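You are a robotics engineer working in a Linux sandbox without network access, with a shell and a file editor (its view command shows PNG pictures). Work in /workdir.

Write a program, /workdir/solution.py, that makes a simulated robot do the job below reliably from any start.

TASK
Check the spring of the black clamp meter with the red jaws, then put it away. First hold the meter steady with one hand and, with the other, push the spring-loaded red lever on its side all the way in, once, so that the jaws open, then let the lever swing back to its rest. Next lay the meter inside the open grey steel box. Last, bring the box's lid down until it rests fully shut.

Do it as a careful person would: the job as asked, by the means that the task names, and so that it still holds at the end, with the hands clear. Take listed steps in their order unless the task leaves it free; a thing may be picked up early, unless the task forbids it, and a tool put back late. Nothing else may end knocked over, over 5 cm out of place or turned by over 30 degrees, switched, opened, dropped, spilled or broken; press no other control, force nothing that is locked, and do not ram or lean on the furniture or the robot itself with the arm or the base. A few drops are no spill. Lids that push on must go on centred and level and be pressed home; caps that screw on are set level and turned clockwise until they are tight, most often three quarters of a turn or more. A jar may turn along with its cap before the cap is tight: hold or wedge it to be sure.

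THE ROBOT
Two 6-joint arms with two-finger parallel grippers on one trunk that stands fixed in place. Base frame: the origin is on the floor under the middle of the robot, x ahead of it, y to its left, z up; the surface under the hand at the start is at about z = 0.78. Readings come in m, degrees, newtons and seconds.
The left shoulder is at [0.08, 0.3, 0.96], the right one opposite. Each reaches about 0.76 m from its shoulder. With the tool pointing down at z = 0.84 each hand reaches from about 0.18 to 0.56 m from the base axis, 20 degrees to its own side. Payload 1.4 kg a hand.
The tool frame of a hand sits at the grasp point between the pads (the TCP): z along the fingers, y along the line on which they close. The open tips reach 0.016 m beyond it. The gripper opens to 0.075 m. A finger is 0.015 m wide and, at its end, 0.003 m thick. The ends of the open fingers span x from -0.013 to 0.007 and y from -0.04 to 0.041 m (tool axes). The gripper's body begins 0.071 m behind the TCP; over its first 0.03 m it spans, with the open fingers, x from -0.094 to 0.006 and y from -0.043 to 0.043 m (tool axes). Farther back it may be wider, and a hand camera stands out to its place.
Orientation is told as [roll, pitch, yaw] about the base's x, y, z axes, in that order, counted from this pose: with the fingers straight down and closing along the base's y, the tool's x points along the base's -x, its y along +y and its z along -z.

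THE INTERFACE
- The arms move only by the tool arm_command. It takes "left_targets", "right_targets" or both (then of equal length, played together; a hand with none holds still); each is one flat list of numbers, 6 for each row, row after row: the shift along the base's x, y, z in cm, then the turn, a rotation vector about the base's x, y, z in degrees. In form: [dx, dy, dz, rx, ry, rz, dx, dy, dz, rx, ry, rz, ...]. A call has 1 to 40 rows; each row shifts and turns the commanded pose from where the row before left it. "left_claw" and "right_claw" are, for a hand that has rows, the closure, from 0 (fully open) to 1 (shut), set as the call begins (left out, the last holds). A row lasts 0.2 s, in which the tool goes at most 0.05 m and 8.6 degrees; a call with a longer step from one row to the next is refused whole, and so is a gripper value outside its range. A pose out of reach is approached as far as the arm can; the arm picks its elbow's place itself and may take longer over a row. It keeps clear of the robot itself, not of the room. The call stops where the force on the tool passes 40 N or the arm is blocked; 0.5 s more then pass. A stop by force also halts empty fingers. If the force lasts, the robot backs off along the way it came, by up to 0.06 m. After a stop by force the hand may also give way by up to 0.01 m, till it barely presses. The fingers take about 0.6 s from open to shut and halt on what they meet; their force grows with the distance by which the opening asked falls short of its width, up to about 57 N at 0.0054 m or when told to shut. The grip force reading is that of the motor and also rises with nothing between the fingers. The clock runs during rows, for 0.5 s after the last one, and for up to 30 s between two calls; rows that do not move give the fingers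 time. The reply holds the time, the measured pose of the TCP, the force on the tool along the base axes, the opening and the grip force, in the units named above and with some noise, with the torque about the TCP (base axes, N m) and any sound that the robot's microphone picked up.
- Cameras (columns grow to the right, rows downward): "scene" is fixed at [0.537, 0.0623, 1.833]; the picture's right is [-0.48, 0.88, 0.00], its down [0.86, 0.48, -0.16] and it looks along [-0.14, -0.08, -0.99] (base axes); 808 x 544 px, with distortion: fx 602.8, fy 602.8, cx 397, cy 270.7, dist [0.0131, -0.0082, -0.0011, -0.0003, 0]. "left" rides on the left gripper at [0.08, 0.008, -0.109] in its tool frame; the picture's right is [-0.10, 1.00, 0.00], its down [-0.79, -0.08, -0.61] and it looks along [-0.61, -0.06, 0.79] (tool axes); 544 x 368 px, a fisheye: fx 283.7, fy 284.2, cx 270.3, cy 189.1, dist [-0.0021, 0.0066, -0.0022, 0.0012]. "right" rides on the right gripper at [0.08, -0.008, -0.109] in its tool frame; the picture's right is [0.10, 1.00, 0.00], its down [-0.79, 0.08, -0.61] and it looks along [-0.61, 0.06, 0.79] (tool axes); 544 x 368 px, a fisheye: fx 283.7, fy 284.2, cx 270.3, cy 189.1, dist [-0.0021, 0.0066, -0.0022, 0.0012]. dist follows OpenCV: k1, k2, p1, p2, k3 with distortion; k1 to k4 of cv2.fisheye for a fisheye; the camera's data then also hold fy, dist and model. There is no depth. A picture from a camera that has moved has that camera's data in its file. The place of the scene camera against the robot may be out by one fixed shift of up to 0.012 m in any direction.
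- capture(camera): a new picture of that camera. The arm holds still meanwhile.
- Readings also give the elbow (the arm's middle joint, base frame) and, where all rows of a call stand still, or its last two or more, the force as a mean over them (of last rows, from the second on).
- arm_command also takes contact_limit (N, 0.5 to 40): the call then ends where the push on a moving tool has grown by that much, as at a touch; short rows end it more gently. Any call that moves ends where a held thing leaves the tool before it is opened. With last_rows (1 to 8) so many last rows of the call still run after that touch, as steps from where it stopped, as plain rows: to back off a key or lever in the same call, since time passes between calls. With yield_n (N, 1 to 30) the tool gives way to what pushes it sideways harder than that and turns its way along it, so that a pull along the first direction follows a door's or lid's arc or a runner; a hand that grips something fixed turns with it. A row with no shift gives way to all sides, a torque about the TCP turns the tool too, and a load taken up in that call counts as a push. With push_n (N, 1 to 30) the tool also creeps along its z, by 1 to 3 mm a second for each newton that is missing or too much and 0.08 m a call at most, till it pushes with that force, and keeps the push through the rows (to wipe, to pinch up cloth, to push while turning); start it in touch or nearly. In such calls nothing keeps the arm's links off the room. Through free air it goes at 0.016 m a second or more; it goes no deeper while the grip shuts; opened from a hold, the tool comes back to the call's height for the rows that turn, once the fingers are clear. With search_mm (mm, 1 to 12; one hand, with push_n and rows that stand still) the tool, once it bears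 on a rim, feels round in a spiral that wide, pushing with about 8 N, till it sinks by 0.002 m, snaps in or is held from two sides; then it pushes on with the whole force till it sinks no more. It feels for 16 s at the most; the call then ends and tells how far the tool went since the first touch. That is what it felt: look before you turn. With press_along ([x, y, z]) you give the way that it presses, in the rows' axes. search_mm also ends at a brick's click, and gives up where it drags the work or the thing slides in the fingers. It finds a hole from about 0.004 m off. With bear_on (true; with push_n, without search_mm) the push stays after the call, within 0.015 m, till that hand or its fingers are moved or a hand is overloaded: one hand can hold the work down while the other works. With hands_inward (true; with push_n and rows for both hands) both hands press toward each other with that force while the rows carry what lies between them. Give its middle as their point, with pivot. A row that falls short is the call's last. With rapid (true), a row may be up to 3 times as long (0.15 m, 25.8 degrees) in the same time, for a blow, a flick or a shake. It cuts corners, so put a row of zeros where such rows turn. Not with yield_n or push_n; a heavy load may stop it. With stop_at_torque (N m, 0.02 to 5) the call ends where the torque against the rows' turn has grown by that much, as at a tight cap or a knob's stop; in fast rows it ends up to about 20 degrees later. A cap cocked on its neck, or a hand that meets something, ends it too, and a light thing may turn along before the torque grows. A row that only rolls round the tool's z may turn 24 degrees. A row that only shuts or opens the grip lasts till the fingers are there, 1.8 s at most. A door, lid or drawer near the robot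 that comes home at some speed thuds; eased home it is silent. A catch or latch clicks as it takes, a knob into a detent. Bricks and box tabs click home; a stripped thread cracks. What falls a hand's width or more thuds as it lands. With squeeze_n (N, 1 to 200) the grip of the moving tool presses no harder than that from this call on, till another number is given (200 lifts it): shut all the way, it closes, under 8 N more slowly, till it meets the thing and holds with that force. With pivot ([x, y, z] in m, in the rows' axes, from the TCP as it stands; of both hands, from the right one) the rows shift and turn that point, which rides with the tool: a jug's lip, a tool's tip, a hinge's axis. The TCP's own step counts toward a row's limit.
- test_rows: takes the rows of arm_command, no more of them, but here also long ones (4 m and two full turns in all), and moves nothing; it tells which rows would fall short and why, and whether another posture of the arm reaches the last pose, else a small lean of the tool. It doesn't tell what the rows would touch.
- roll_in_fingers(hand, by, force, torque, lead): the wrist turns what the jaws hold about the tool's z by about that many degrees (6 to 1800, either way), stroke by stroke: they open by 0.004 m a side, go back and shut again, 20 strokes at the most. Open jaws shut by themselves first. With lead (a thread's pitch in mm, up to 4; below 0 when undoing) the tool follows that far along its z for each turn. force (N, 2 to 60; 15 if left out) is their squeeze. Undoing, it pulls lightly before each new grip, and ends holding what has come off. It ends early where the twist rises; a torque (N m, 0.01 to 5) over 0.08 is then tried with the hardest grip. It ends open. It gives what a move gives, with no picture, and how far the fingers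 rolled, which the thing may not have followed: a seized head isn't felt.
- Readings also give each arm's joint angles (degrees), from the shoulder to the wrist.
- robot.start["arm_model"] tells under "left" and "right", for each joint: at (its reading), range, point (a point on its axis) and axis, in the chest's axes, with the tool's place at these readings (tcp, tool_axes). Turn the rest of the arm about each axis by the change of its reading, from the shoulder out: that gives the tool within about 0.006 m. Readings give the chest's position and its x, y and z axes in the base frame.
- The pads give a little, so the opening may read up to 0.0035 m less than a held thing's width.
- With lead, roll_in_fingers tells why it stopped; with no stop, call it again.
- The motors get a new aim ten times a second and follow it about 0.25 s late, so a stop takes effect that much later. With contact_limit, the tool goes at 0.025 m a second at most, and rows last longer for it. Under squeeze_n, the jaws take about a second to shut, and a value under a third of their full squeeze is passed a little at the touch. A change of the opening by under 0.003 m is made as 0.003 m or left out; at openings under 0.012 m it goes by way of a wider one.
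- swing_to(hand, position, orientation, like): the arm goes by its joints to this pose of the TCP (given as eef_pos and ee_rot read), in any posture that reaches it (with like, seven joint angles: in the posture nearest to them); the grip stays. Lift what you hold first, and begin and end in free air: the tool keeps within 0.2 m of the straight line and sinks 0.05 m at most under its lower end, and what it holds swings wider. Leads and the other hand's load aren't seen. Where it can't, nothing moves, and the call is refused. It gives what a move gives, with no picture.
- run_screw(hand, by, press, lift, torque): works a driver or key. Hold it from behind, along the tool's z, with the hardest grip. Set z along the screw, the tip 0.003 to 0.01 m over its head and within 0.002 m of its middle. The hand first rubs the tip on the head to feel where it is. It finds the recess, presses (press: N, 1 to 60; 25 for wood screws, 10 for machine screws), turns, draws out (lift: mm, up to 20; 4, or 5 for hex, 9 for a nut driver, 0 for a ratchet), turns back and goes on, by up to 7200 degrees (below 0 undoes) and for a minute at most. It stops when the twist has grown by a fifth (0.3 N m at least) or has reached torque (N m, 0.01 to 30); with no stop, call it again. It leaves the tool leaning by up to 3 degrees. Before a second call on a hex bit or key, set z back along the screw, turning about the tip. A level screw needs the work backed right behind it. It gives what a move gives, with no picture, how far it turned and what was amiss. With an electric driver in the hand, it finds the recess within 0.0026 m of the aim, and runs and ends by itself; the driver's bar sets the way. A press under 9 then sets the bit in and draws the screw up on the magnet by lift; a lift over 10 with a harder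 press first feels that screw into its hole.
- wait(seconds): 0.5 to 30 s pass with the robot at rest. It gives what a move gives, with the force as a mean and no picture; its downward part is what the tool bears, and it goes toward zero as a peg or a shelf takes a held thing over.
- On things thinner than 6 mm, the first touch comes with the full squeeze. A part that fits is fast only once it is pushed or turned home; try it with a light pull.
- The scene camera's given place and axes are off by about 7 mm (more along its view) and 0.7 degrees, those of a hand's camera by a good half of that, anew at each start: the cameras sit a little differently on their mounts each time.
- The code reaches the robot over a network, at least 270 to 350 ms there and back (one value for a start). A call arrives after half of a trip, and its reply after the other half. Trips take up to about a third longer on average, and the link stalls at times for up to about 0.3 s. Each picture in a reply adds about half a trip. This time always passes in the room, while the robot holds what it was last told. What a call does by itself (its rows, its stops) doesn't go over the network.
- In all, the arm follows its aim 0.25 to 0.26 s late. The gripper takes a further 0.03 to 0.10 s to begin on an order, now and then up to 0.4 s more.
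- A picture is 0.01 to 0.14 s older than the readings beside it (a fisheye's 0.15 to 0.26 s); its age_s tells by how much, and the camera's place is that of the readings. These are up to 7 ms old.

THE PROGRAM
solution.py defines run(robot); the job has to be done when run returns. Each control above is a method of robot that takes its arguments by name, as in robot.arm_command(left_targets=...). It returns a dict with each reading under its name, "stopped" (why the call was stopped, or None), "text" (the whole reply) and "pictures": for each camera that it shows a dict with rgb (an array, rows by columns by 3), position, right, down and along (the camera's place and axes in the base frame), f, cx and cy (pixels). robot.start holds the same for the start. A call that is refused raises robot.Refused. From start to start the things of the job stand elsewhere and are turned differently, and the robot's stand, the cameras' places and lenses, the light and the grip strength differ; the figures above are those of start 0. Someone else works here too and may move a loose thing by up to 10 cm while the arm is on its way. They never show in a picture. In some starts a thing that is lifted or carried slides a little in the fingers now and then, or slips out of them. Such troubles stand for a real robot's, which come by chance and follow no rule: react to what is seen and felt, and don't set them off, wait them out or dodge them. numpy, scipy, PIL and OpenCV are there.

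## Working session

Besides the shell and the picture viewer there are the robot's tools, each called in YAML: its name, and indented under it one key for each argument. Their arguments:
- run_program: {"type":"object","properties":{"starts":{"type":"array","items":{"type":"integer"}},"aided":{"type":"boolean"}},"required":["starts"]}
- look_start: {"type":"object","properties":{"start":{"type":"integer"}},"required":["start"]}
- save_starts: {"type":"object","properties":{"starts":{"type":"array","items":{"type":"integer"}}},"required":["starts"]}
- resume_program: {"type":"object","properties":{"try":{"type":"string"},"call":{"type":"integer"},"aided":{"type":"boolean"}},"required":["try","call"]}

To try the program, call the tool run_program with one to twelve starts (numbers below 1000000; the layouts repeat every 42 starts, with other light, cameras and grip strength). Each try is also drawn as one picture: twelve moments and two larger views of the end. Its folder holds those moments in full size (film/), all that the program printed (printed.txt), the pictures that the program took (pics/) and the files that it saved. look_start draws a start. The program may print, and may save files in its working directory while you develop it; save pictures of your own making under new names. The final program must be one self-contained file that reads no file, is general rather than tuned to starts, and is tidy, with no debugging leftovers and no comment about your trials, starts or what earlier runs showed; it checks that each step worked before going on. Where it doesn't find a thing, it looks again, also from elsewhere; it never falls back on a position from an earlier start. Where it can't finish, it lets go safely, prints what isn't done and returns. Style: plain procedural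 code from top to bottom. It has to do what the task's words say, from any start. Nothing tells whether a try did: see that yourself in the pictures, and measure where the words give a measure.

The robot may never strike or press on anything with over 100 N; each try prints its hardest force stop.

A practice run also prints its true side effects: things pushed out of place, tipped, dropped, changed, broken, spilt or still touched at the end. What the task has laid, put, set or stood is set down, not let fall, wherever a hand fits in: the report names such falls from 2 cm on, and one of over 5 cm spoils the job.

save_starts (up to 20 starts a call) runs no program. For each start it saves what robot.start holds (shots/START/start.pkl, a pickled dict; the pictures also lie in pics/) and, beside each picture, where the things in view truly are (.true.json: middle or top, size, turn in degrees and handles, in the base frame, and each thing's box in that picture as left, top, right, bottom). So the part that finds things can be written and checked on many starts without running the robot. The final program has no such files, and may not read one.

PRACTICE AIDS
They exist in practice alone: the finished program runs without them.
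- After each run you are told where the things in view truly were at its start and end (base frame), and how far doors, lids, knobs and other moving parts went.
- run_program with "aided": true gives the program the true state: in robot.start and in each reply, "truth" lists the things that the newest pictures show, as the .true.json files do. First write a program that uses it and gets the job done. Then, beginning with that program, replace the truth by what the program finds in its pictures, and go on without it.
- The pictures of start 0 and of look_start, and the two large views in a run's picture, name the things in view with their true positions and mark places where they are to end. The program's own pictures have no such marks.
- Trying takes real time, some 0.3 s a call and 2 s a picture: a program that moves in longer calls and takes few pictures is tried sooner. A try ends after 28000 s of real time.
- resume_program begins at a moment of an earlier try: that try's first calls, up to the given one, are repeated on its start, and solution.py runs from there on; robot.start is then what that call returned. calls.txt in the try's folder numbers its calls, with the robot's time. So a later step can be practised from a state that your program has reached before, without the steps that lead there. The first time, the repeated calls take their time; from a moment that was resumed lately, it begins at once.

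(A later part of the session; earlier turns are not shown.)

run_program:
  starts: [73,74,75,76,77,78,79,80,61,52,53,54]
  aided: true

```text
start 73: the program ran to its end; ended at 248 s after 125 calls; force stops 0; side effects: none; picture: runs/048_start73/film.png
truly, at the start (base frame, m): clamp meter middle [0.516, -0.164, 0.795], turned -51.0 degrees; clamp meter jaw lever middle [0.524, -0.217, 0.795], turned to -0.0 degrees (shut 0.0, open 24.0); cash box top [0.564, 0.174, 0.784], turned -114.0 degrees; cash box lid middle [0.683, 0.12, 0.914], turned to 105.0 degrees (shut 0.0, open 105.0); cash box middle [0.564, 0.174, 0.806], turned -114.0 degrees; bit case latch middle [0.792, -0.361, 0.825], turned to -0.0 degrees (shut 0.0, open 100.0)
truly, at the end (base frame, m): clamp meter middle [0.566, 0.18, 0.799], turned 55.0 degrees; clamp meter jaw lever middle [0.614, 0.202, 0.799], turned to -0.0 degrees (shut 0.0, open 24.0); cash box top [0.568, 0.179, 0.784], turned -115.0 degrees; cash box lid middle [0.566, 0.18, 0.856], turned to -0.0 degrees (shut 0.0, open 105.0)
truly, parts that move: clamp meter jaw lever turns from 0 (shut) to 24 (open) degrees: -0 at the start, -0 to 24 on the way, -0 at the end; cash box lid turns from 0 (shut) to 105 (open) degrees: 105 at the start, -0 to 105 on the way, -0 at the end; bit case latch turns from 0 (shut) to 100 (open) degrees: -0 at the start, -0 to -0 on the way, -0 at the end; bit case lid turns from 0 (shut) to 100 (open) degrees: -0 at the start, -0 to -0 on the way, -0 at the end; carton end flap turns from -70 (shut) to 40 (open) degrees: -0.1 at the start, -0.1 to -0.1 on the way, -0.1 at the end; carton bottom flap turns from -100 (shut) to 30 (open) degrees: 0.1 at the start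, 0.1 to 0.1 on the way, 0.1 at the end; carton top flap turns from -60 (shut) to 65 (open) degrees: 0 at the start, 0 to 0 on the way, 0 at the end
Done: the spring is checked and the meter is shut in the box.

start 74: the program ran to its end; ended at 254 s after 123 calls; force stops 0; side effects: none; picture: runs/048_start74/film.png
truly, at the start (base frame, m): clamp meter middle [0.415, -0.179, 0.795], turned -76.0 degrees; clamp meter jaw lever middle [0.401, -0.23, 0.795], turned to -0.0 degrees (shut 0.0, open 24.0); cash box top [0.479, 0.177, 0.784], turned 90.0 degrees; cash box lid middle [0.349, 0.177, 0.914], turned to 105.0 degrees (shut 0.0, open 105.0); cash box middle [0.479, 0.177, 0.806], turned 90.0 degrees; bit case latch middle [0.642, -0.311, 0.825], turned to -0.0 degrees (shut 0.0, open 100.0); bit case lid middle [0.764, -0.297, 0.835], turned to -0.0 degrees (shut 0.0, open 100.0); inner red case latch middle [0.691, 0.526, 0.864], turned to 0.0 degrees (shut 0.0, open 110.0); wooden bit case middle [0.76, -0.298, 0.804], turned -83.0 degrees; grinding point middle [0.824, -0.271, 0.813], turned -83.0 degrees; grinding point middle [0.82, -0.234, 0.813], turned -83.0 degrees; grinding point middle [0.826, -0.289, 0.813], turned -83.0 degrees; grinding point middle [0.818, -0.216, 0.813], turned -83.0 degrees; grinding point middle [0.828, -0.307, 0.813], turned -83.0 degrees; grinding point middle [0.815, -0.198, 0.813], turned -83.0 degrees; grinding point middle [0.813, -0.18, 0.813], turned -84.0 degrees
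truly, at the end (base frame, m): clamp meter middle [0.479, 0.178, 0.799], turned -90.0 degrees; clamp meter jaw lever middle [0.452, 0.132, 0.799], turned to -0.0 degrees (shut 0.0, open 24.0); cash box lid middle [0.481, 0.177, 0.856], turned to -0.0 degrees (shut 0.0, open 105.0)
truly, parts that move: clamp meter jaw lever turns from 0 (shut) to 24 (open) degrees: -0 at the start, -0 to 24 on the way, -0 at the end; cash box lid turns from 0 (shut) to 105 (open) degrees: 105 at the start, -0 to 105 on the way, -0 at the end; bit case latch turns from 0 (shut) to 100 (open) degrees: -0 at the start, -0 to -0 on the way, -0 at the end; bit case lid turns from 0 (shut) to 100 (open) degrees: -0 at the start, -0 to -0 on the way, -0 at the end; inner red case latch turns from 0 (shut) to 110 (open) degrees: 0 at the start, 0 to 0 on the way, 0 at the end
Setback: the meter is not where it was expected
Done: the spring is checked and the meter is shut in the box.

start 75: the program ran to its end; ended at 253 s after 134 calls; force stops 0; side effects: none; picture: runs/048_start75/film.png
truly, at the start (base frame, m): clamp meter middle [0.526, -0.249, 0.795], turned -55.0 degrees; clamp meter jaw lever middle [0.53, -0.301, 0.795], turned to -0.0 degrees (shut 0.0, open 24.0); cash box top [0.467, 0.142, 0.784], turned -161.0 degrees; cash box lid middle [0.509, 0.019, 0.914], turned to 105.0 degrees (shut 0.0, open 105.0); cash box middle [0.467, 0.142, 0.806], turned -161.0 degrees; bit case latch middle [0.692, -0.411, 0.825], turned to -0.0 degrees (shut 0.0, open 100.0); inner red case latch middle [0.741, 0.426, 0.864], turned to 0.0 degrees (shut 0.0, open 110.0); bit case lid middle [0.814, -0.397, 0.835], turned to -0.0 degrees (shut 0.0,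 open 100.0); wooden bit case middle [0.81, -0.398, 0.804], turned -83.0 degrees
truly, at the end (base frame, m): clamp meter middle [0.468, 0.143, 0.799], turned 19.0 degrees; clamp meter jaw lever middle [0.52, 0.132, 0.799], turned to -0.0 degrees (shut 0.0, open 24.0); cash box lid middle [0.466, 0.144, 0.856], turned to -0.0 degrees (shut 0.0, open 105.0)
truly, parts that move: clamp meter jaw lever turns from 0 (shut) to 24 (open) degrees: -0 at the start, -0 to 24 on the way, -0 at the end; cash box lid turns from 0 (shut) to 105 (open) degrees: 105 at the start, -0 to 105 on the way, -0 at the end; bit case latch turns from 0 (shut) to 100 (open) degrees: -0 at the start, -0 to -0 on the way, -0 at the end; inner red case latch turns from 0 (shut) to 110 (open) degrees: 0 at the start, 0 to 0 on the way, 0 at the end; bit case lid turns from 0 (shut) to 100 (open) degrees: -0 at the start, -0 to -0 on the way, -0 at the end
Done: the spring is checked and the meter is shut in the box.

start 76: the program ran to its end; ended at 309 s after 146 calls; force stops 0; side effects: none; picture: runs/048_start76/film.png
truly, at the start (base frame, m): clamp meter middle [0.322, -0.232, 0.795], turned 18.0 degrees; clamp meter jaw lever middle [0.374, -0.243, 0.795], turned to -0.0 degrees (shut 0.0, open 24.0); cash box top [0.51, 0.09, 0.784], turned -30.0 degrees; cash box lid middle [0.574, 0.203, 0.914], turned to 105.0 degrees (shut 0.0, open 105.0); bit case latch middle [0.592, -0.411, 0.825], turned to -0.0 degrees (shut 0.0, open 100.0); cash box middle [0.51, 0.09, 0.806], turned -30.0 degrees; bit case lid middle [0.714, -0.397, 0.835], turned to -0.0 degrees (shut 0.0, open 100.0); wooden bit case middle [0.71, -0.398, 0.804], turned -83.0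 degrees; inner red case latch middle [0.641, 0.426, 0.864], turned to 0.0 degrees (shut 0.0, open 110.0); grinding point middle [0.763, -0.28, 0.813], turned -84.0 degrees; grinding point middle [0.765, -0.298, 0.813], turned -83.0 degrees; grinding point middle [0.768, -0.316, 0.813], turned -83.0 degrees; grinding point middle [0.77, -0.334, 0.813], turned -83.0 degrees; grinding point middle [0.774, -0.371, 0.813], turned -83.0 degrees; grinding point middle [0.776, -0.389, 0.813], turned -83.0 degrees; grinding point middle [0.778, -0.407, 0.813], turned -83.0 degrees
truly, at the end (base frame, m): clamp meter middle [0.511, 0.092, 0.799], turned -30.0 degrees; cash box lid middle [0.509, 0.088, 0.856], turned to -0.0 degrees (shut 0.0, open 105.0); bit case latch middle [0.592, -0.411, 0.825], turned to -0.0 degrees (shut 0.0, open 100.0); outer red case latch middle [0.636, 0.685, 0.864], turned to 0.0 degrees (shut 0.0, open 110.0); inner red case latch middle [0.641, 0.426, 0.864], turned to 0.0 degrees (shut 0.0, open 110.0)
truly, parts that move: clamp meter jaw lever turns from 0 (shut) to 24 (open) degrees: -0 at the start, -0 to 24 on the way, -0 at the end; cash box lid turns from 0 (shut) to 105 (open) degrees: 105 at the start, -0 to 105 on the way, -0 at the end; bit case latch turns from 0 (shut) to 100 (open) degrees: -0 at the start, -0 to -0 on the way, -0 at the end; bit case lid turns from 0 (shut) to 100 (open) degrees: -0 at the start, -0 to -0 on the way, -0 at the end; inner red case latch turns from 0 (shut) to 110 (open) degrees: 0 at the start, 0 to 0 on the way, 0 at the end; outer red case latch turns from 0 (shut) to 110 (open) degrees: 0 at the start, 0 to 0 on the way, 0 at the end; carton end flap turns from -70 (shut) to 40 (open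) degrees: -0.1 at the start, -0.1 to -0.1 on the way, -0.1 at the end; carton bottom flap turns from -100 (shut) to 30 (open) degrees: 0.1 at the start, 0.1 to 0.1 on the way, 0.1 at the end
Setback: the meter is not where it was
Done: the spring is checked and the meter is shut in the box.

start 77: the program ran to its end; ended at 237 s after 121 calls; force stops 0; side effects: none; picture: runs/048_start77/film.png
truly, at the start (base frame, m): clamp meter middle [0.537, -0.287, 0.795], turned 152.0 degrees; clamp meter jaw lever middle [0.509, -0.243, 0.795], turned to -0.0 degrees (shut 0.0, open 24.0); cash box top [0.566, 0.192, 0.784], turned -100.0 degrees; cash box lid middle [0.694, 0.169, 0.914], turned to 105.0 degrees (shut 0.0, open 105.0); cash box middle [0.566, 0.192, 0.806], turned -100.0 degrees; bit case latch middle [0.692, -0.411, 0.825], turned to -0.0 degrees (shut 0.0, open 100.0); inner red case latch middle [0.741, 0.426, 0.864], turned to 0.0 degrees (shut 0.0, open 110.0); bit case lid middle [0.814, -0.397, 0.835], turned to -0.0 degrees (shut 0.0, open 100.0); wooden bit case middle [0.81, -0.398, 0.804], turned -83.0 degrees
truly, at the end (base frame, m): clamp meter middle [0.566, 0.19, 0.799], turned -122.0 degrees; clamp meter jaw lever middle [0.52, 0.165, 0.799], turned to -0.0 degrees (shut 0.0, open 24.0); cash box top [0.566, 0.192, 0.784], turned -100.0 degrees; cash box lid middle [0.564, 0.193, 0.856], turned to -0.0 degrees (shut 0.0, open 105.0)
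truly, parts that move: clamp meter jaw lever turns from 0 (shut) to 24 (open) degrees: -0 at the start, -0 to 24 on the way, -0 at the end; cash box lid turns from 0 (shut) to 105 (open) degrees: 105 at the start, -0 to 105 on the way, -0 at the end; bit case latch turns from 0 (shut) to 100 (open) degrees: -0 at the start, -0 to -0 on the way, -0 at the end; inner red case latch turns from 0 (shut) to 110 (open) degrees: 0 at the start, 0 to 0 on the way, 0 at the end; bit case lid turns from 0 (shut) to 100 (open) degrees: -0 at the start, -0 to -0 on the way, -0 at the end; carton end flap turns from -70 (shut) to 40 (open) degrees: -0.1 at the start, -0.1 to -0.1 on the way, -0.1 at the end; carton bottom flap turns from -100 (shut) to 30 (open) degrees: 0.1 at the start, 0.1 to 0.1 on the way, 0.1 at the end; carton top flap turns from -60 (shut) to 65 (open) degrees: 0 at the start, 0 to 0 on the way, 0 at the end
Done: the spring is checked and the meter is shut in the box.

start 78: the program ran to its end; ended at 305 s after 151 calls; force stops 0; side effects: none; picture: runs/048_start78/film.png
truly, at the start (base frame, m): clamp meter middle [0.493, -0.18, 0.795], turned -141.0 degrees; clamp meter jaw lever middle [0.44, -0.188, 0.795], turned to -0.0 degrees (shut 0.0, open 24.0); cash box top [0.461, 0.146, 0.784], turned -100.0 degrees; cash box lid middle [0.589, 0.124, 0.914], turned to 105.0 degrees (shut 0.0, open 105.0); cash box middle [0.461, 0.146, 0.806], turned -100.0 degrees; bit case latch middle [0.692, -0.361, 0.825], turned to -0.0 degrees (shut 0.0, open 100.0); inner red case latch middle [0.741, 0.476, 0.864], turned to 0.0 degrees (shut 0.0, open 110.0); bit case lid middle [0.814, -0.347, 0.835], turned to -0.0 degrees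 (shut 0.0, open 100.0); wooden bit case middle [0.81, -0.348, 0.804], turned -83.0 degrees
truly, at the end (base frame, m): clamp meter middle [0.46, 0.143, 0.799], turned 80.0 degrees; clamp meter jaw lever middle [0.494, 0.183, 0.799], turned to -0.0 degrees (shut 0.0, open 24.0); cash box top [0.461, 0.146, 0.784], turned -100.0 degrees; cash box lid middle [0.459, 0.146, 0.856], turned to -0.0 degrees (shut 0.0, open 105.0)
truly, parts that move: clamp meter jaw lever turns from 0 (shut) to 24 (open) degrees: -0 at the start, -0 to 24 on the way, -0 at the end; cash box lid turns from 0 (shut) to 105 (open) degrees: 105 at the start, -0 to 105 on the way, -0 at the end; bit case latch turns from 0 (shut) to 100 (open) degrees: -0 at the start, -0 to -0 on the way, -0 at the end; inner red case latch turns from 0 (shut) to 110 (open) degrees: 0 at the start, 0 to 0 on the way, 0 at the end; bit case lid turns from 0 (shut) to 100 (open) degrees: -0 at the start, -0 to -0 on the way, -0 at the end
Done: the spring is checked and the meter is shut in the box.

start 79: the program ran to its end; ended at 278 s after 132 calls; force stops 0; side effects: none; picture: runs/048_start79/film.png
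truly, at the start (base frame, m): clamp meter middle [0.357, -0.211, 0.795], turned 58.0 degrees; clamp meter jaw lever middle [0.404, -0.186, 0.795], turned to -0.0 degrees (shut 0.0, open 24.0); cash box top [0.512, 0.093, 0.784], turned -24.0 degrees; cash box lid middle [0.566, 0.211, 0.914], turned to 105.0 degrees (shut 0.0, open 105.0); bit case latch middle [0.642, -0.461, 0.825], turned to -0.0 degrees (shut 0.0, open 100.0); cash box middle [0.512, 0.093, 0.806], turned -24.0 degrees; inner red case latch middle [0.691, 0.376, 0.864], turned to 0.0 degrees (shut 0.0, open 110.0); bit case lid middle [0.764, -0.447, 0.835], turned to -0.0 degrees (shut 0.0, open 100.0); wooden bit case middle [0.76, -0.448, 0.804], turned -83.0 degrees
truly, at the end (base frame, m): clamp meter middle [0.511, 0.097, 0.799], turned -25.0 degrees; cash box lid middle [0.511, 0.091, 0.856], turned to -0.0 degrees (shut 0.0, open 105.0); bit case latch middle [0.642, -0.461, 0.825], turned to -0.0 degrees (shut 0.0, open 100.0)
truly, parts that move: clamp meter jaw lever turns from 0 (shut) to 24 (open) degrees: -0 at the start, -0 to 24 on the way, -0 at the end; cash box lid turns from 0 (shut) to 105 (open) degrees: 105 at the start, -0 to 105 on the way, -0 at the end; bit case latch turns from 0 (shut) to 100 (open) degrees: -0 at the start, -0 to -0 on the way, -0 at the end; inner red case latch turns from 0 (shut) to 110 (open) degrees: 0 at the start, 0 to 0 on the way, 0 at the end; bit case lid turns from 0 (shut) to 100 (open) degrees: -0 at the start, -0 to -0 on the way, -0 at the end; red case lid turns from 0 (shut) to 100 (open) degrees: -0 at the start, -0 to -0 on the way, -0 at the end; outer red case latch turns from 0 (shut) to 110 (open) degrees: 0 at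 the start, 0 to 0 on the way, 0 at the end
Setback: the meter is not where it was expected
Done: the spring is checked and the meter is shut in the box.

start 80: the program ran to its end; ended at 207 s after 80 calls; force stops 0; side effects: none; picture: runs/048_start80/film.png
truly, at the start (base frame, m): clamp meter middle [0.468, -0.286, 0.795], turned -84.0 degrees; clamp meter jaw lever middle [0.446, -0.334, 0.795], turned to -0.0 degrees (shut 0.0, open 24.0); cash box top [0.53, -0.002, 0.784], turned -179.0 degrees; cash box lid middle [0.532, -0.132, 0.914], turned to 105.0 degrees (shut 0.0, open 105.0); cash box middle [0.53, -0.002, 0.806], turned -179.0 degrees; bit case latch middle [0.692, -0.461, 0.825], turned to -0.0 degrees (shut 0.0, open 100.0); inner red case latch middle [0.741, 0.376, 0.864], turned to 0.0 degrees (shut 0.0, open 110.0); bit case lid middle [0.814, -0.447, 0.835], turned to -0.0 degrees (shut 0.0, open 100.0)
truly, at the end (base frame, m): clamp meter middle [0.468, -0.286, 0.795], turned -84.0 degrees; clamp meter jaw lever middle [0.446, -0.334, 0.795], turned to -0.0 degrees (shut 0.0, open 24.0); cash box top [0.53, -0.002, 0.784], turned -179.0 degrees; cash box lid middle [0.532, -0.132, 0.914], turned to 105.0 degrees (shut 0.0, open 105.0)
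truly, parts that move: clamp meter jaw lever turns from 0 (shut) to 24 (open) degrees: -0 at the start, -0 to -0 on the way, -0 at the end; cash box lid turns from 0 (shut) to 105 (open) degrees: 105 at the start, 105 to 105 on the way, 105 at the end; bit case latch turns from 0 (shut) to 100 (open) degrees: -0 at the start, -0 to -0 on the way, -0 at the end; inner red case latch turns from 0 (shut) to 110 (open) degrees: 0 at the start, 0 to 0 on the way, 0 at the end; bit case lid turns from 0 (shut) to 100 (open) degrees: -0 at the start, -0 to -0 on the way, -0 at the end
Setback: the box is not to be seen
Setback: the box is not to be seen
Setback: the box is not to be seen
Setback: the box is not to be seen
Setback: the box is not to be seen
Setback: the box is not to be seen
Setback: the box is not to be seen
Setback: the box is not to be seen
Setback: the box is not to be seen
Setback: the box is not to be seen
Setback: the box is not to be seen
Setback: the box is not to be seen
Setback: the box is not to be seen
Setback: the box is not to be seen
Setback: the box is not to be seen
Setback: the box is not to be seen
Setback: the box is not to be seen
Setback: the box is not to be seen
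Setback: the box is not to be seen
Setback: the box is not to be seen
Not done: pushing the lever all the way in; seeing the lever swing back; laying the meter in the box; shutting the lid

start 61: the program ran to its end; ended at 337 s after 162 calls; force stops 0; side effects: none; picture: runs/048_start61/film.png
truly, at the start (base frame, m): clamp meter middle [0.467, -0.144, 0.795], turned 126.0 degrees; clamp meter jaw lever middle [0.462, -0.092, 0.795], turned to -0.0 degrees (shut 0.0, open 24.0); cash box top [0.502, 0.153, 0.784], turned -101.0 degrees; cash box lid middle [0.63, 0.128, 0.914], turned to 105.0 degrees (shut 0.0, open 105.0); cash box middle [0.502, 0.153, 0.806], turned -101.0 degrees; bit case latch middle [0.692, -0.461, 0.825], turned to -0.0 degrees (shut 0.0, open 100.0); bit case lid middle [0.814, -0.447, 0.835], turned to -0.0 degrees (shut 0.0, open 100.0)
truly, at the end (base frame, m): clamp meter middle [0.503, 0.152, 0.799], turned -101.0 degrees; clamp meter jaw lever middle [0.468, 0.112, 0.799], turned to -0.0 degrees (shut 0.0, open 24.0); cash box top [0.502, 0.153, 0.784], turned -101.0 degrees; cash box lid middle [0.5, 0.153, 0.856], turned to -0.0 degrees (shut 0.0, open 105.0)
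truly, parts that move: clamp meter jaw lever turns from 0 (shut) to 24 (open) degrees: -0 at the start, -0 to 24 on the way, -0 at the end; cash box lid turns from 0 (shut) to 105 (open) degrees: 105 at the start, -0 to 105 on the way, -0 at the end; bit case latch turns from 0 (shut) to 100 (open) degrees: -0 at the start, -0 to -0 on the way, -0 at the end; bit case lid turns from 0 (shut) to 100 (open) degrees: -0 at the start, -0 to -0 on the way, -0 at the end; carton end flap turns from -70 (shut) to 40 (open) degrees: -0.1 at the start, -0.1 to -0.1 on the way, -0.1 at the end; carton bottom flap turns from -100 (shut) to 30 (open) degrees: 0.1 at the start, 0.1 to 0.1 on the way, 0.1 at the end; inner red case latch turns from 0 (shut) to 110 (open) degrees: 0 at the start, 0 to 0 on the way, 0 at the end
Setback: the meter is not where it was
Done: the spring is checked and the meter is shut in the box.

start 52: the program ran to its end; ended at 281 s after 131 calls; force stops 0; side effects: none; picture: runs/048_start52/film.png
truly, at the start (base frame, m): clamp meter middle [0.436, -0.093, 0.795], turned 135.0 degrees; clamp meter jaw lever middle [0.422, -0.042, 0.795], turned to -0.0 degrees (shut 0.0, open 24.0); cash box top [0.394, 0.249, 0.784], turned -91.0 degrees; cash box lid middle [0.524, 0.247, 0.914], turned to 105.0 degrees (shut 0.0, open 105.0); cash box middle [0.394, 0.249, 0.806], turned -91.0 degrees; bit case latch middle [0.642, -0.411, 0.825], turned to -0.0 degrees (shut 0.0, open 100.0); inner red case latch middle [0.691, 0.426, 0.864], turned to 0.0 degrees (shut 0.0, open 110.0); bit case lid middle [0.764, -0.397, 0.835], turned to -0.0 degrees (shut 0.0, open 100.0); wooden bit case middle [0.76, -0.398, 0.804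], turned -83.0 degrees; grinding point middle [0.813, -0.28, 0.813], turned -84.0 degrees; grinding point middle [0.815, -0.298, 0.813], turned -83.0 degrees; grinding point middle [0.818, -0.316, 0.813], turned -83.0 degrees; grinding point middle [0.82, -0.334, 0.813], turned -83.0 degrees; grinding point middle [0.824, -0.371, 0.813], turned -83.0 degrees; grinding point middle [0.826, -0.389, 0.813], turned -83.0 degrees; grinding point middle [0.828, -0.407, 0.813], turned -83.0 degrees
truly, at the end (base frame, m): clamp meter middle [0.399, 0.237, 0.799], turned 89.0 degrees; clamp meter jaw lever middle [0.426, 0.282, 0.799], turned to -0.0 degrees (shut 0.0, open 24.0); cash box top [0.394, 0.249, 0.784], turned -91.0 degrees; cash box lid middle [0.392, 0.249, 0.856], turned to -0.0 degrees (shut 0.0, open 105.0); cash box middle [0.394, 0.249, 0.806], turned -91.0 degrees; bit case latch middle [0.642, -0.411, 0.825], turned to -0.0 degrees (shut 0.0, open 100.0)
truly, parts that move: clamp meter jaw lever turns from 0 (shut) to 24 (open) degrees: -0 at the start, -0 to 24 on the way, -0 at the end; cash box lid turns from 0 (shut) to 105 (open) degrees: 105 at the start, -0 to 105 on the way, -0 at the end; bit case latch turns from 0 (shut) to 100 (open) degrees: -0 at the start, -0 to -0 on the way, -0 at the end; inner red case latch turns from 0 (shut) to 110 (open) degrees: 0 at the start, 0 to 0 on the way, 0 at the end; bit case lid turns from 0 (shut) to 100 (open) degrees: -0 at the start, -0 to -0 on the way, -0 at the end
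Setback: the meter is not where it was expected
Done: the spring is checked and the meter is shut in the box.

start 53: the program ran to its end; ended at 236 s after 115 calls; force stops 0; side effects: none; picture: runs/048_start53/film.png
truly, at the start (base frame, m): clamp meter middle [0.373, -0.166, 0.795], turned 60.0 degrees; clamp meter jaw lever middle [0.419, -0.139, 0.795], turned to -0.0 degrees (shut 0.0, open 24.0); cash box top [0.41, 0.076, 0.784], turned -101.0 degrees; cash box lid middle [0.538, 0.051, 0.914], turned to 105.0 degrees (shut 0.0, open 105.0); cash box middle [0.41, 0.076, 0.806], turned -101.0 degrees; bit case latch middle [0.642, -0.461, 0.825], turned to -0.0 degrees (shut 0.0, open 100.0); bit case lid middle [0.764, -0.447, 0.835], turned to -0.0 degrees (shut 0.0, open 100.0); wooden bit case middle [0.76, -0.448, 0.804], turned -83.0 degrees; grinding point middle [0.813, -0.33, 0.813], turned -84.0 degrees; grinding point middle [0.815, -0.348, 0.813], turned -83.0 degrees; grinding point middle [0.818, -0.366, 0.813], turned -83.0 degrees; grinding point middle [0.82, -0.384, 0.813], turned -83.0 degrees; grinding point middle [0.824, -0.421, 0.813], turned -83.0 degrees; outer red case latch middle [0.686, 0.635, 0.864], turned to 0.0 degrees (shut 0.0, open 110.0); grinding point middle [0.826, -0.439, 0.813], turned -83.0 degrees
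truly, at the end (base frame, m): clamp meter middle [0.417, 0.08, 0.799], turned 82.0 degrees; clamp meter jaw lever middle [0.45, 0.121, 0.799], turned to -0.0 degrees (shut 0.0, open 24.0); cash box top [0.416, 0.083, 0.784], turned -98.0 degrees; cash box lid middle [0.414, 0.083, 0.856], turned to -0.0 degrees (shut 0.0, open 105.0); bit case latch middle [0.642, -0.461, 0.825], turned to -0.0 degrees (shut 0.0, open 100.0)
truly, parts that move: clamp meter jaw lever turns from 0 (shut) to 24 (open) degrees: -0 at the start, -0 to 24 on the way, -0 at the end; cash box lid turns from 0 (shut) to 105 (open) degrees: 105 at the start, -0 to 105 on the way, -0 at the end; bit case latch turns from 0 (shut) to 100 (open) degrees: -0 at the start, -0 to -0 on the way, -0 at the end; bit case lid turns from 0 (shut) to 100 (open) degrees: -0 at the start, -0 to -0 on the way, -0 at the end; outer red case latch turns from 0 (shut) to 110 (open) degrees: 0 at the start, 0 to 0 on the way, 0 at the end
Done: the spring is checked and the meter is shut in the box.

start 54: the program ran to its end; ended at 359 s after 176 calls; force stops 0; side effects: none; picture: runs/048_start54/film.png
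truly, at the start (base frame, m): clamp meter middle [0.362, -0.252, 0.795], turned -131.0 degrees; clamp meter jaw lever middle [0.312, -0.27, 0.795], turned to -0.0 degrees (shut 0.0, open 24.0); cash box top [0.397, 0.2, 0.784], turned -88.0 degrees; cash box lid middle [0.527, 0.204, 0.914], turned to 105.0 degrees (shut 0.0, open 105.0); cash box middle [0.397, 0.2, 0.806], turned -88.0 degrees; bit case latch middle [0.642, -0.411, 0.825], turned to -0.0 degrees (shut 0.0, open 100.0); bit case lid middle [0.764, -0.397, 0.835], turned to -0.0 degrees (shut 0.0, open 100.0); wooden bit case middle [0.76, -0.398, 0.804], turned -83.0 degrees; grinding point middle [0.813, -0.28, 0.813], turned -84.0 degrees; grinding point middle [0.815, -0.298, 0.813], turned -83.0 degrees; grinding point middle [0.818, -0.316, 0.813], turned -83.0 degrees; grinding point middle [0.82, -0.334, 0.813], turned -83.0 degrees; grinding point middle [0.824, -0.371, 0.813], turned -83.0 degrees; grinding point middle [0.826, -0.389, 0.813], turned -83.0 degrees; grinding point middle [0.828, -0.407, 0.813], turned -83.0 degrees
truly, at the end (base frame, m): clamp meter middle [0.401, 0.188, 0.799], turned 92.0 degrees; clamp meter jaw lever middle [0.426, 0.235, 0.799], turned to -0.0 degrees (shut 0.0, open 24.0); cash box top [0.397, 0.2, 0.784], turned -88.0 degrees; cash box lid middle [0.395, 0.2, 0.856], turned to -0.0 degrees (shut 0.0, open 105.0); cash box middle [0.397, 0.2, 0.806], turned -88.0 degrees
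truly, parts that move: clamp meter jaw lever turns from 0 (shut) to 24 (open) degrees: -0 at the start, -0 to 24 on the way, -0 at the end; cash box lid turns from 0 (shut) to 105 (open) degrees: 105 at the start, -0 to 105 on the way, -0 at the end; bit case latch turns from 0 (shut) to 100 (open) degrees: -0 at the start, -0 to -0 on the way, -0 at the end; bit case lid turns from 0 (shut) to 100 (open) degrees: -0 at the start, -0 to -0 on the way, -0 at the end; inner red case latch turns from 0 (shut) to 110 (open) degrees: 0 at the start, 0 to 0 on the way, 0 at the end; carton end flap turns from -70 (shut) to 40 (open) degrees: -0.1 at the start, -0.1 to -0.1 on the way, -0.1 at the end; carton bottom flap turns from -100 (shut) to 30 (open) degrees: 0.1 at the start, 0.1 to 0.1 on the way, 0.1 at the end; carton top flap turns from -60 (shut) to 65 (open) degrees: 0 at the start, 0 to 0 on the way, 0 at the end
Setback: the meter is not where it was
Done: the spring is checked and the meter is shut in the box.
```

```bash
cd /workdir/dev; head -24 ../runs/048_start80/trace.txt | cut -c1-150; MASK=1 python show.py 048_start80 1 4 6 9 12
```

```text
1 cap scene lever -0.0 lid 105.0 M (468 -286 795 y-84) 0 B (530 -2 780 y-179) 0
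  fit 1 meter 0.28/118 a0.0 mv21 n6
  fit 1 box 0.43/232 a105.0 mv43 n6
  survey missing ['box', 'meter'] edge 0.416
2 t7 l 17  [236.5 553.1 946.6] F [1.7 3.5 2.5] gap 75.0 
3 t12 r 17  [ 237.8 -554.2  947.2] F [ 3.1 -4.1  2.3] gap 75.0 
4 cap scene lever -0.0 lid 105.0 M (468 -286 795 y-84) 0 B (530 -2 780 y-179) 0
  fit 4 box 0.51/232 a105.0 mv64 n6
  survey missing ['box'] edge 0.416
5 t17 l 14  [309.2 370.  917. ] F [-1.2 -2.4  1.3] gap 75.0 
6 cap left lever -0.0 lid 105.0 M (468 -286 795 y-84) 0 B (530 -2 780 y-179) 0
  fit 6 box 0.42/51 a105.0 mv1 n6
  survey missing ['box'] edge 0.416
7 t22 l 14  [237.6 552.5 946.7] F [-0.4 -0.4 -1.7] gap 75.0 
  !! next_move the box is not to be seen
8 cap scene lever -0.0 lid 105.0 M (468 -286 795 y-84) 0 B (530 -2 780 y-179) 0
  fit 8 box 0.51/232 a105.0 mv63 n6
  survey missing ['box'] edge 0.416
9 t27 l 14  [307.6 370.8 917.1] F [1.3 1.9 1.3] gap 75.0 
10 cap left lever -0.0 lid 105.0 M (468 -286 795 y-84) 0 B (530 -2 780 y-179) 0
  fit 10 box 0.38/61 a105.0 mv2 n6
  survey missing ['box'] edge 0.416
11 t32 l 14  [241.6 554.9 950.6] F [2.9 3.1 0.3] gap 75.0 
  !! next_move the box is not to be seen
```

View /workdir/view/c1.png

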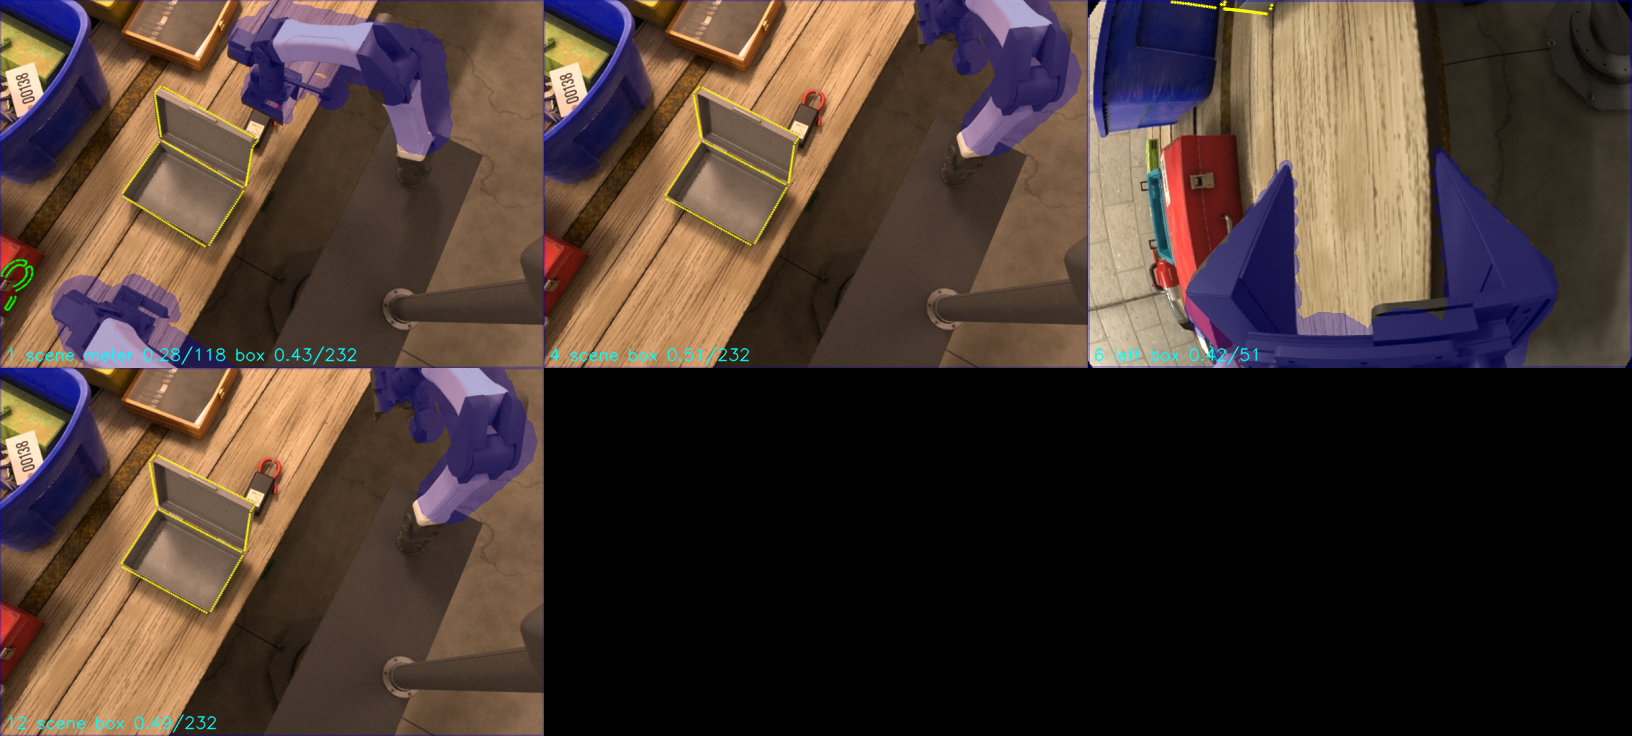

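```bash
cd /workdir; ls shots | sort -n | tr '\n' ' '; du -sh shots; df -h /workdir | tail -1; python -c "
print([s for s in range(1008,1008+42*3) if s%42 not in (1,40,41)])"
```

```text
0 2 3 4 5 6 7 8 9 10 11 12 13 14 15 16 17 18 19 20 21 22 23 24 25 26 27 28 29 30 31 32 33 34 35 36 37 38 39 141M	shots
/dev/vda        252G  6.5G   75G   8% /
[1008, 1010, 1011, 1012, 1013, 1014, 1015, 1016, 1017, 1018, 1019, 1020, 1021, 1022, 1023, 1024, 1025, 1026, 1027, 1028, 1029, 1030, 1031, 1032, 1033, 1034, 1035, 1036, 1037, 1038, 1039, 1040, 1041, 1042, 1043, 1044, 1045, 1046, 1047, 1050, 1052, 1053, 1054, 1055, 1056, 1057, 1058, 1059, 1060, 1061, 1062, 1063, 1064, 1065, 1066, 1067, 1068, 1069, 1070, 1071, 1072, 1073, 1074, 1075, 1076, 1077, 1078, 1079, 1080, 1081, 1082, 1083, 1084, 1085, 1086, 1087, 1088, 1089, 1092, 1094, 1095, 1096, 1097, 1098, 1099, 1100, 1101, 1102, 1103, 1104, 1105, 1106, 1107, 1108, 1109, 1110, 1111, 1112, 1113, 1114, 1115, 1116, 1117, 1118, 1119, 1120, 1121, 1122, 1123, 1124, 1125, 1126, 1127, 1128, 1129, 1130, 1131]
```

save_starts:
  starts: [80,1008,1010,1011,1012,1013,1014,1015,1016,1017,1018,1019,1020,1021,1022,1023,1024,1025,1026,1027]

```text
shots/80: start.pkl, pics/000_scene.true.json, pics/000_right.true.json, pics/000_left.true.json
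shots/1008: start.pkl, pics/000_scene.true.json, pics/000_right.true.json, pics/000_left.true.json
shots/1010: start.pkl, pics/000_scene.true.json, pics/000_right.true.json, pics/000_left.true.json
shots/1011: start.pkl, pics/000_scene.true.json, pics/000_right.true.json, pics/000_left.true.json
shots/1012: start.pkl, pics/000_scene.true.json, pics/000_right.true.json, pics/000_left.true.json
shots/1013: start.pkl, pics/000_scene.true.json, pics/000_right.true.json, pics/000_left.true.json
shots/1014: start.pkl, pics/000_scene.true.json, pics/000_right.true.json, pics/000_left.true.json
shots/1015: start.pkl, pics/000_scene.true.json, pics/000_right.true.json, pics/000_left.true.json
shots/1016: start.pkl, pics/000_scene.true.json, pics/000_right.true.json, pics/000_left.true.json
shots/1017: start.pkl, pics/000_scene.true.json, pics/000_right.true.json, pics/000_left.true.json
shots/1018: start.pkl, pics/000_scene.true.json, pics/000_right.true.json, pics/000_left.true.json
shots/1019: start.pkl, pics/000_scene.true.json, pics/000_right.true.json, pics/000_left.true.json
shots/1020: start.pkl, pics/000_scene.true.json, pics/000_right.true.json, pics/000_left.true.json
shots/1021: start.pkl, pics/000_scene.true.json, pics/000_right.true.json, pics/000_left.true.json
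shots/1022: start.pkl, pics/000_scene.true.json, pics/000_right.true.json, pics/000_left.true.json
shots/1023: start.pkl, pics/000_scene.true.json, pics/000_right.true.json, pics/000_left.true.json
shots/1024: start.pkl, pics/000_scene.true.json, pics/000_right.true.json, pics/000_left.true.json
shots/1025: start.pkl, pics/000_scene.true.json, pics/000_right.true.json, pics/000_left.true.json
shots/1026: start.pkl, pics/000_scene.true.json, pics/000_right.true.json, pics/000_left.true.json
shots/1027: start.pkl, pics/000_scene.true.json, pics/000_right.true.json, pics/000_left.true.json
```

save_starts:
  starts: [1028,1029,1030,1031,1032,1033,1034,1035,1036,1037,1038,1039,1040,1041,1042,1043,1044,1045,1046,1047]

```text
shots/1028: start.pkl, pics/000_scene.true.json, pics/000_right.true.json, pics/000_left.true.json
shots/1029: start.pkl, pics/000_scene.true.json, pics/000_right.true.json, pics/000_left.true.json
shots/1030: start.pkl, pics/000_scene.true.json, pics/000_right.true.json, pics/000_left.true.json
shots/1031: start.pkl, pics/000_scene.true.json, pics/000_right.true.json, pics/000_left.true.json
shots/1032: start.pkl, pics/000_scene.true.json, pics/000_right.true.json, pics/000_left.true.json
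shots/1033: start.pkl, pics/000_scene.true.json, pics/000_right.true.json, pics/000_left.true.json
shots/1034: start.pkl, pics/000_scene.true.json, pics/000_right.true.json, pics/000_left.true.json
shots/1035: start.pkl, pics/000_scene.true.json, pics/000_right.true.json, pics/000_left.true.json
shots/1036: start.pkl, pics/000_scene.true.json, pics/000_right.true.json, pics/000_left.true.json
shots/1037: start.pkl, pics/000_scene.true.json, pics/000_right.true.json, pics/000_left.true.json
shots/1038: start.pkl, pics/000_scene.true.json, pics/000_right.true.json, pics/000_left.true.json
shots/1039: start.pkl, pics/000_scene.true.json, pics/000_right.true.json, pics/000_left.true.json
shots/1040: start.pkl, pics/000_scene.true.json, pics/000_right.true.json, pics/000_left.true.json
shots/1041: start.pkl, pics/000_scene.true.json, pics/000_right.true.json, pics/000_left.true.json
shots/1042: start.pkl, pics/000_scene.true.json, pics/000_right.true.json, pics/000_left.true.json
shots/1043: start.pkl, pics/000_scene.true.json, pics/000_right.true.json, pics/000_left.true.json
shots/1044: start.pkl, pics/000_scene.true.json, pics/000_right.true.json, pics/000_left.true.json
shots/1045: start.pkl, pics/000_scene.true.json, pics/000_right.true.json, pics/000_left.true.json
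shots/1046: start.pkl, pics/000_scene.true.json, pics/000_right.true.json, pics/000_left.true.json
shots/1047: start.pkl, pics/000_scene.true.json, pics/000_right.true.json, pics/000_left.true.json
```

save_starts:
  starts: [1050,1052,1053,1054,1055,1056,1057,1058,1059,1060,1061,1062,1063,1064,1065,1066,1067,1068,1069,1070]

```text
shots/1050: start.pkl, pics/000_scene.true.json, pics/000_right.true.json, pics/000_left.true.json
shots/1052: start.pkl, pics/000_scene.true.json, pics/000_right.true.json, pics/000_left.true.json
shots/1053: start.pkl, pics/000_scene.true.json, pics/000_right.true.json, pics/000_left.true.json
shots/1054: start.pkl, pics/000_scene.true.json, pics/000_right.true.json, pics/000_left.true.json
shots/1055: start.pkl, pics/000_scene.true.json, pics/000_right.true.json, pics/000_left.true.json
shots/1056: start.pkl, pics/000_scene.true.json, pics/000_right.true.json, pics/000_left.true.json
shots/1057: start.pkl, pics/000_scene.true.json, pics/000_right.true.json, pics/000_left.true.json
shots/1058: start.pkl, pics/000_scene.true.json, pics/000_right.true.json, pics/000_left.true.json
shots/1059: start.pkl, pics/000_scene.true.json, pics/000_right.true.json, pics/000_left.true.json
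shots/1060: start.pkl, pics/000_scene.true.json, pics/000_right.true.json, pics/000_left.true.json
shots/1061: start.pkl, pics/000_scene.true.json, pics/000_right.true.json, pics/000_left.true.json
shots/1062: start.pkl, pics/000_scene.true.json, pics/000_right.true.json, pics/000_left.true.json
shots/1063: start.pkl, pics/000_scene.true.json, pics/000_right.true.json, pics/000_left.true.json
shots/1064: start.pkl, pics/000_scene.true.json, pics/000_right.true.json, pics/000_left.true.json
shots/1065: start.pkl, pics/000_scene.true.json, pics/000_right.true.json, pics/000_left.true.json
shots/1066: start.pkl, pics/000_scene.true.json, pics/000_right.true.json, pics/000_left.true.json
shots/1067: start.pkl, pics/000_scene.true.json, pics/000_right.true.json, pics/000_left.true.json
shots/1068: start.pkl, pics/000_scene.true.json, pics/000_right.true.json, pics/000_left.true.json
shots/1069: start.pkl, pics/000_scene.true.json, pics/000_right.true.json, pics/000_left.true.json
shots/1070: start.pkl, pics/000_scene.true.json, pics/000_right.true.json, pics/000_left.true.json
```

save_starts:
  starts: [1071,1072,1073,1074,1075,1076,1077,1078,1079,1080,1081,1082,1083,1084,1085,1086,1087,1088,1089,1092]

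```text
shots/1071: start.pkl, pics/000_scene.true.json, pics/000_right.true.json, pics/000_left.true.json
shots/1072: start.pkl, pics/000_scene.true.json, pics/000_right.true.json, pics/000_left.true.json
shots/1073: start.pkl, pics/000_scene.true.json, pics/000_right.true.json, pics/000_left.true.json
shots/1074: start.pkl, pics/000_scene.true.json, pics/000_right.true.json, pics/000_left.true.json
shots/1075: start.pkl, pics/000_scene.true.json, pics/000_right.true.json, pics/000_left.true.json
shots/1076: start.pkl, pics/000_scene.true.json, pics/000_right.true.json, pics/000_left.true.json
shots/1077: start.pkl, pics/000_scene.true.json, pics/000_right.true.json, pics/000_left.true.json
shots/1078: start.pkl, pics/000_scene.true.json, pics/000_right.true.json, pics/000_left.true.json
shots/1079: start.pkl, pics/000_scene.true.json, pics/000_right.true.json, pics/000_left.true.json
shots/1080: start.pkl, pics/000_scene.true.json, pics/000_right.true.json, pics/000_left.true.json
shots/1081: start.pkl, pics/000_scene.true.json, pics/000_right.true.json, pics/000_left.true.json
shots/1082: start.pkl, pics/000_scene.true.json, pics/000_right.true.json, pics/000_left.true.json
shots/1083: start.pkl, pics/000_scene.true.json, pics/000_right.true.json, pics/000_left.true.json
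shots/1084: start.pkl, pics/000_scene.true.json, pics/000_right.true.json, pics/000_left.true.json
shots/1085: start.pkl, pics/000_scene.true.json, pics/000_right.true.json, pics/000_left.true.json
shots/1086: start.pkl, pics/000_scene.true.json, pics/000_right.true.json, pics/000_left.true.json
shots/1087: start.pkl, pics/000_scene.true.json, pics/000_right.true.json, pics/000_left.true.json
shots/1088: start.pkl, pics/000_scene.true.json, pics/000_right.true.json, pics/000_left.true.json
shots/1089: start.pkl, pics/000_scene.true.json, pics/000_right.true.json, pics/000_left.true.json
shots/1092: start.pkl, pics/000_scene.true.json, pics/000_right.true.json, pics/000_left.true.json
```

save_starts:
  starts: [1094,1095,1096,1097,1098,1099,1100,1101,1102,1103,1104,1105,1106,1107,1108,1109,1110,1111,1112,1113]

```text
shots/1094: start.pkl, pics/000_scene.true.json, pics/000_right.true.json, pics/000_left.true.json
shots/1095: start.pkl, pics/000_scene.true.json, pics/000_right.true.json, pics/000_left.true.json
shots/1096: start.pkl, pics/000_scene.true.json, pics/000_right.true.json, pics/000_left.true.json
shots/1097: start.pkl, pics/000_scene.true.json, pics/000_right.true.json, pics/000_left.true.json
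shots/1098: start.pkl, pics/000_scene.true.json, pics/000_right.true.json, pics/000_left.true.json
shots/1099: start.pkl, pics/000_scene.true.json, pics/000_right.true.json, pics/000_left.true.json
shots/1100: start.pkl, pics/000_scene.true.json, pics/000_right.true.json, pics/000_left.true.json
shots/1101: start.pkl, pics/000_scene.true.json, pics/000_right.true.json, pics/000_left.true.json
shots/1102: start.pkl, pics/000_scene.true.json, pics/000_right.true.json, pics/000_left.true.json
shots/1103: start.pkl, pics/000_scene.true.json, pics/000_right.true.json, pics/000_left.true.json
shots/1104: start.pkl, pics/000_scene.true.json, pics/000_right.true.json, pics/000_left.true.json
shots/1105: start.pkl, pics/000_scene.true.json, pics/000_right.true.json, pics/000_left.true.json
shots/1106: start.pkl, pics/000_scene.true.json, pics/000_right.true.json, pics/000_left.true.json
shots/1107: start.pkl, pics/000_scene.true.json, pics/000_right.true.json, pics/000_left.true.json
shots/1108: start.pkl, pics/000_scene.true.json, pics/000_right.true.json, pics/000_left.true.json
shots/1109: start.pkl, pics/000_scene.true.json, pics/000_right.true.json, pics/000_left.true.json
shots/1110: start.pkl, pics/000_scene.true.json, pics/000_right.true.json, pics/000_left.true.json
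shots/1111: start.pkl, pics/000_scene.true.json, pics/000_right.true.json, pics/000_left.true.json
shots/1112: start.pkl, pics/000_scene.true.json, pics/000_right.true.json, pics/000_left.true.json
shots/1113: start.pkl, pics/000_scene.true.json, pics/000_right.true.json, pics/000_left.true.json
```

save_starts:
  starts: [1114,1115,1116,1117,1118,1119,1120,1121,1122,1123,1124,1125,1126,1127,1128,1129,1130,1131,1134,1136]

```text
shots/1114: start.pkl, pics/000_scene.true.json, pics/000_right.true.json, pics/000_left.true.json
shots/1115: start.pkl, pics/000_scene.true.json, pics/000_right.true.json, pics/000_left.true.json
shots/1116: start.pkl, pics/000_scene.true.json, pics/000_right.true.json, pics/000_left.true.json
shots/1117: start.pkl, pics/000_scene.true.json, pics/000_right.true.json, pics/000_left.true.json
shots/1118: start.pkl, pics/000_scene.true.json, pics/000_right.true.json, pics/000_left.true.json
shots/1119: start.pkl, pics/000_scene.true.json, pics/000_right.true.json, pics/000_left.true.json
shots/1120: start.pkl, pics/000_scene.true.json, pics/000_right.true.json, pics/000_left.true.json
shots/1121: start.pkl, pics/000_scene.true.json, pics/000_right.true.json, pics/000_left.true.json
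shots/1122: start.pkl, pics/000_scene.true.json, pics/000_right.true.json, pics/000_left.true.json
shots/1123: start.pkl, pics/000_scene.true.json, pics/000_right.true.json, pics/000_left.true.json
shots/1124: start.pkl, pics/000_scene.true.json, pics/000_right.true.json, pics/000_left.true.json
shots/1125: start.pkl, pics/000_scene.true.json, pics/000_right.true.json, pics/000_left.true.json
shots/1126: start.pkl, pics/000_scene.true.json, pics/000_right.true.json, pics/000_left.true.json
shots/1127: start.pkl, pics/000_scene.true.json, pics/000_right.true.json, pics/000_left.true.json
shots/1128: start.pkl, pics/000_scene.true.json, pics/000_right.true.json, pics/000_left.true.json
shots/1129: start.pkl, pics/000_scene.true.json, pics/000_right.true.json, pics/000_left.true.json
shots/1130: start.pkl, pics/000_scene.true.json, pics/000_right.true.json, pics/000_left.true.json
shots/1131: start.pkl, pics/000_scene.true.json, pics/000_right.true.json, pics/000_left.true.json
shots/1134: start.pkl, pics/000_scene.true.json, pics/000_right.true.json, pics/000_left.true.json
shots/1136: start.pkl, pics/000_scene.true.json, pics/000_right.true.json, pics/000_left.true.json
```

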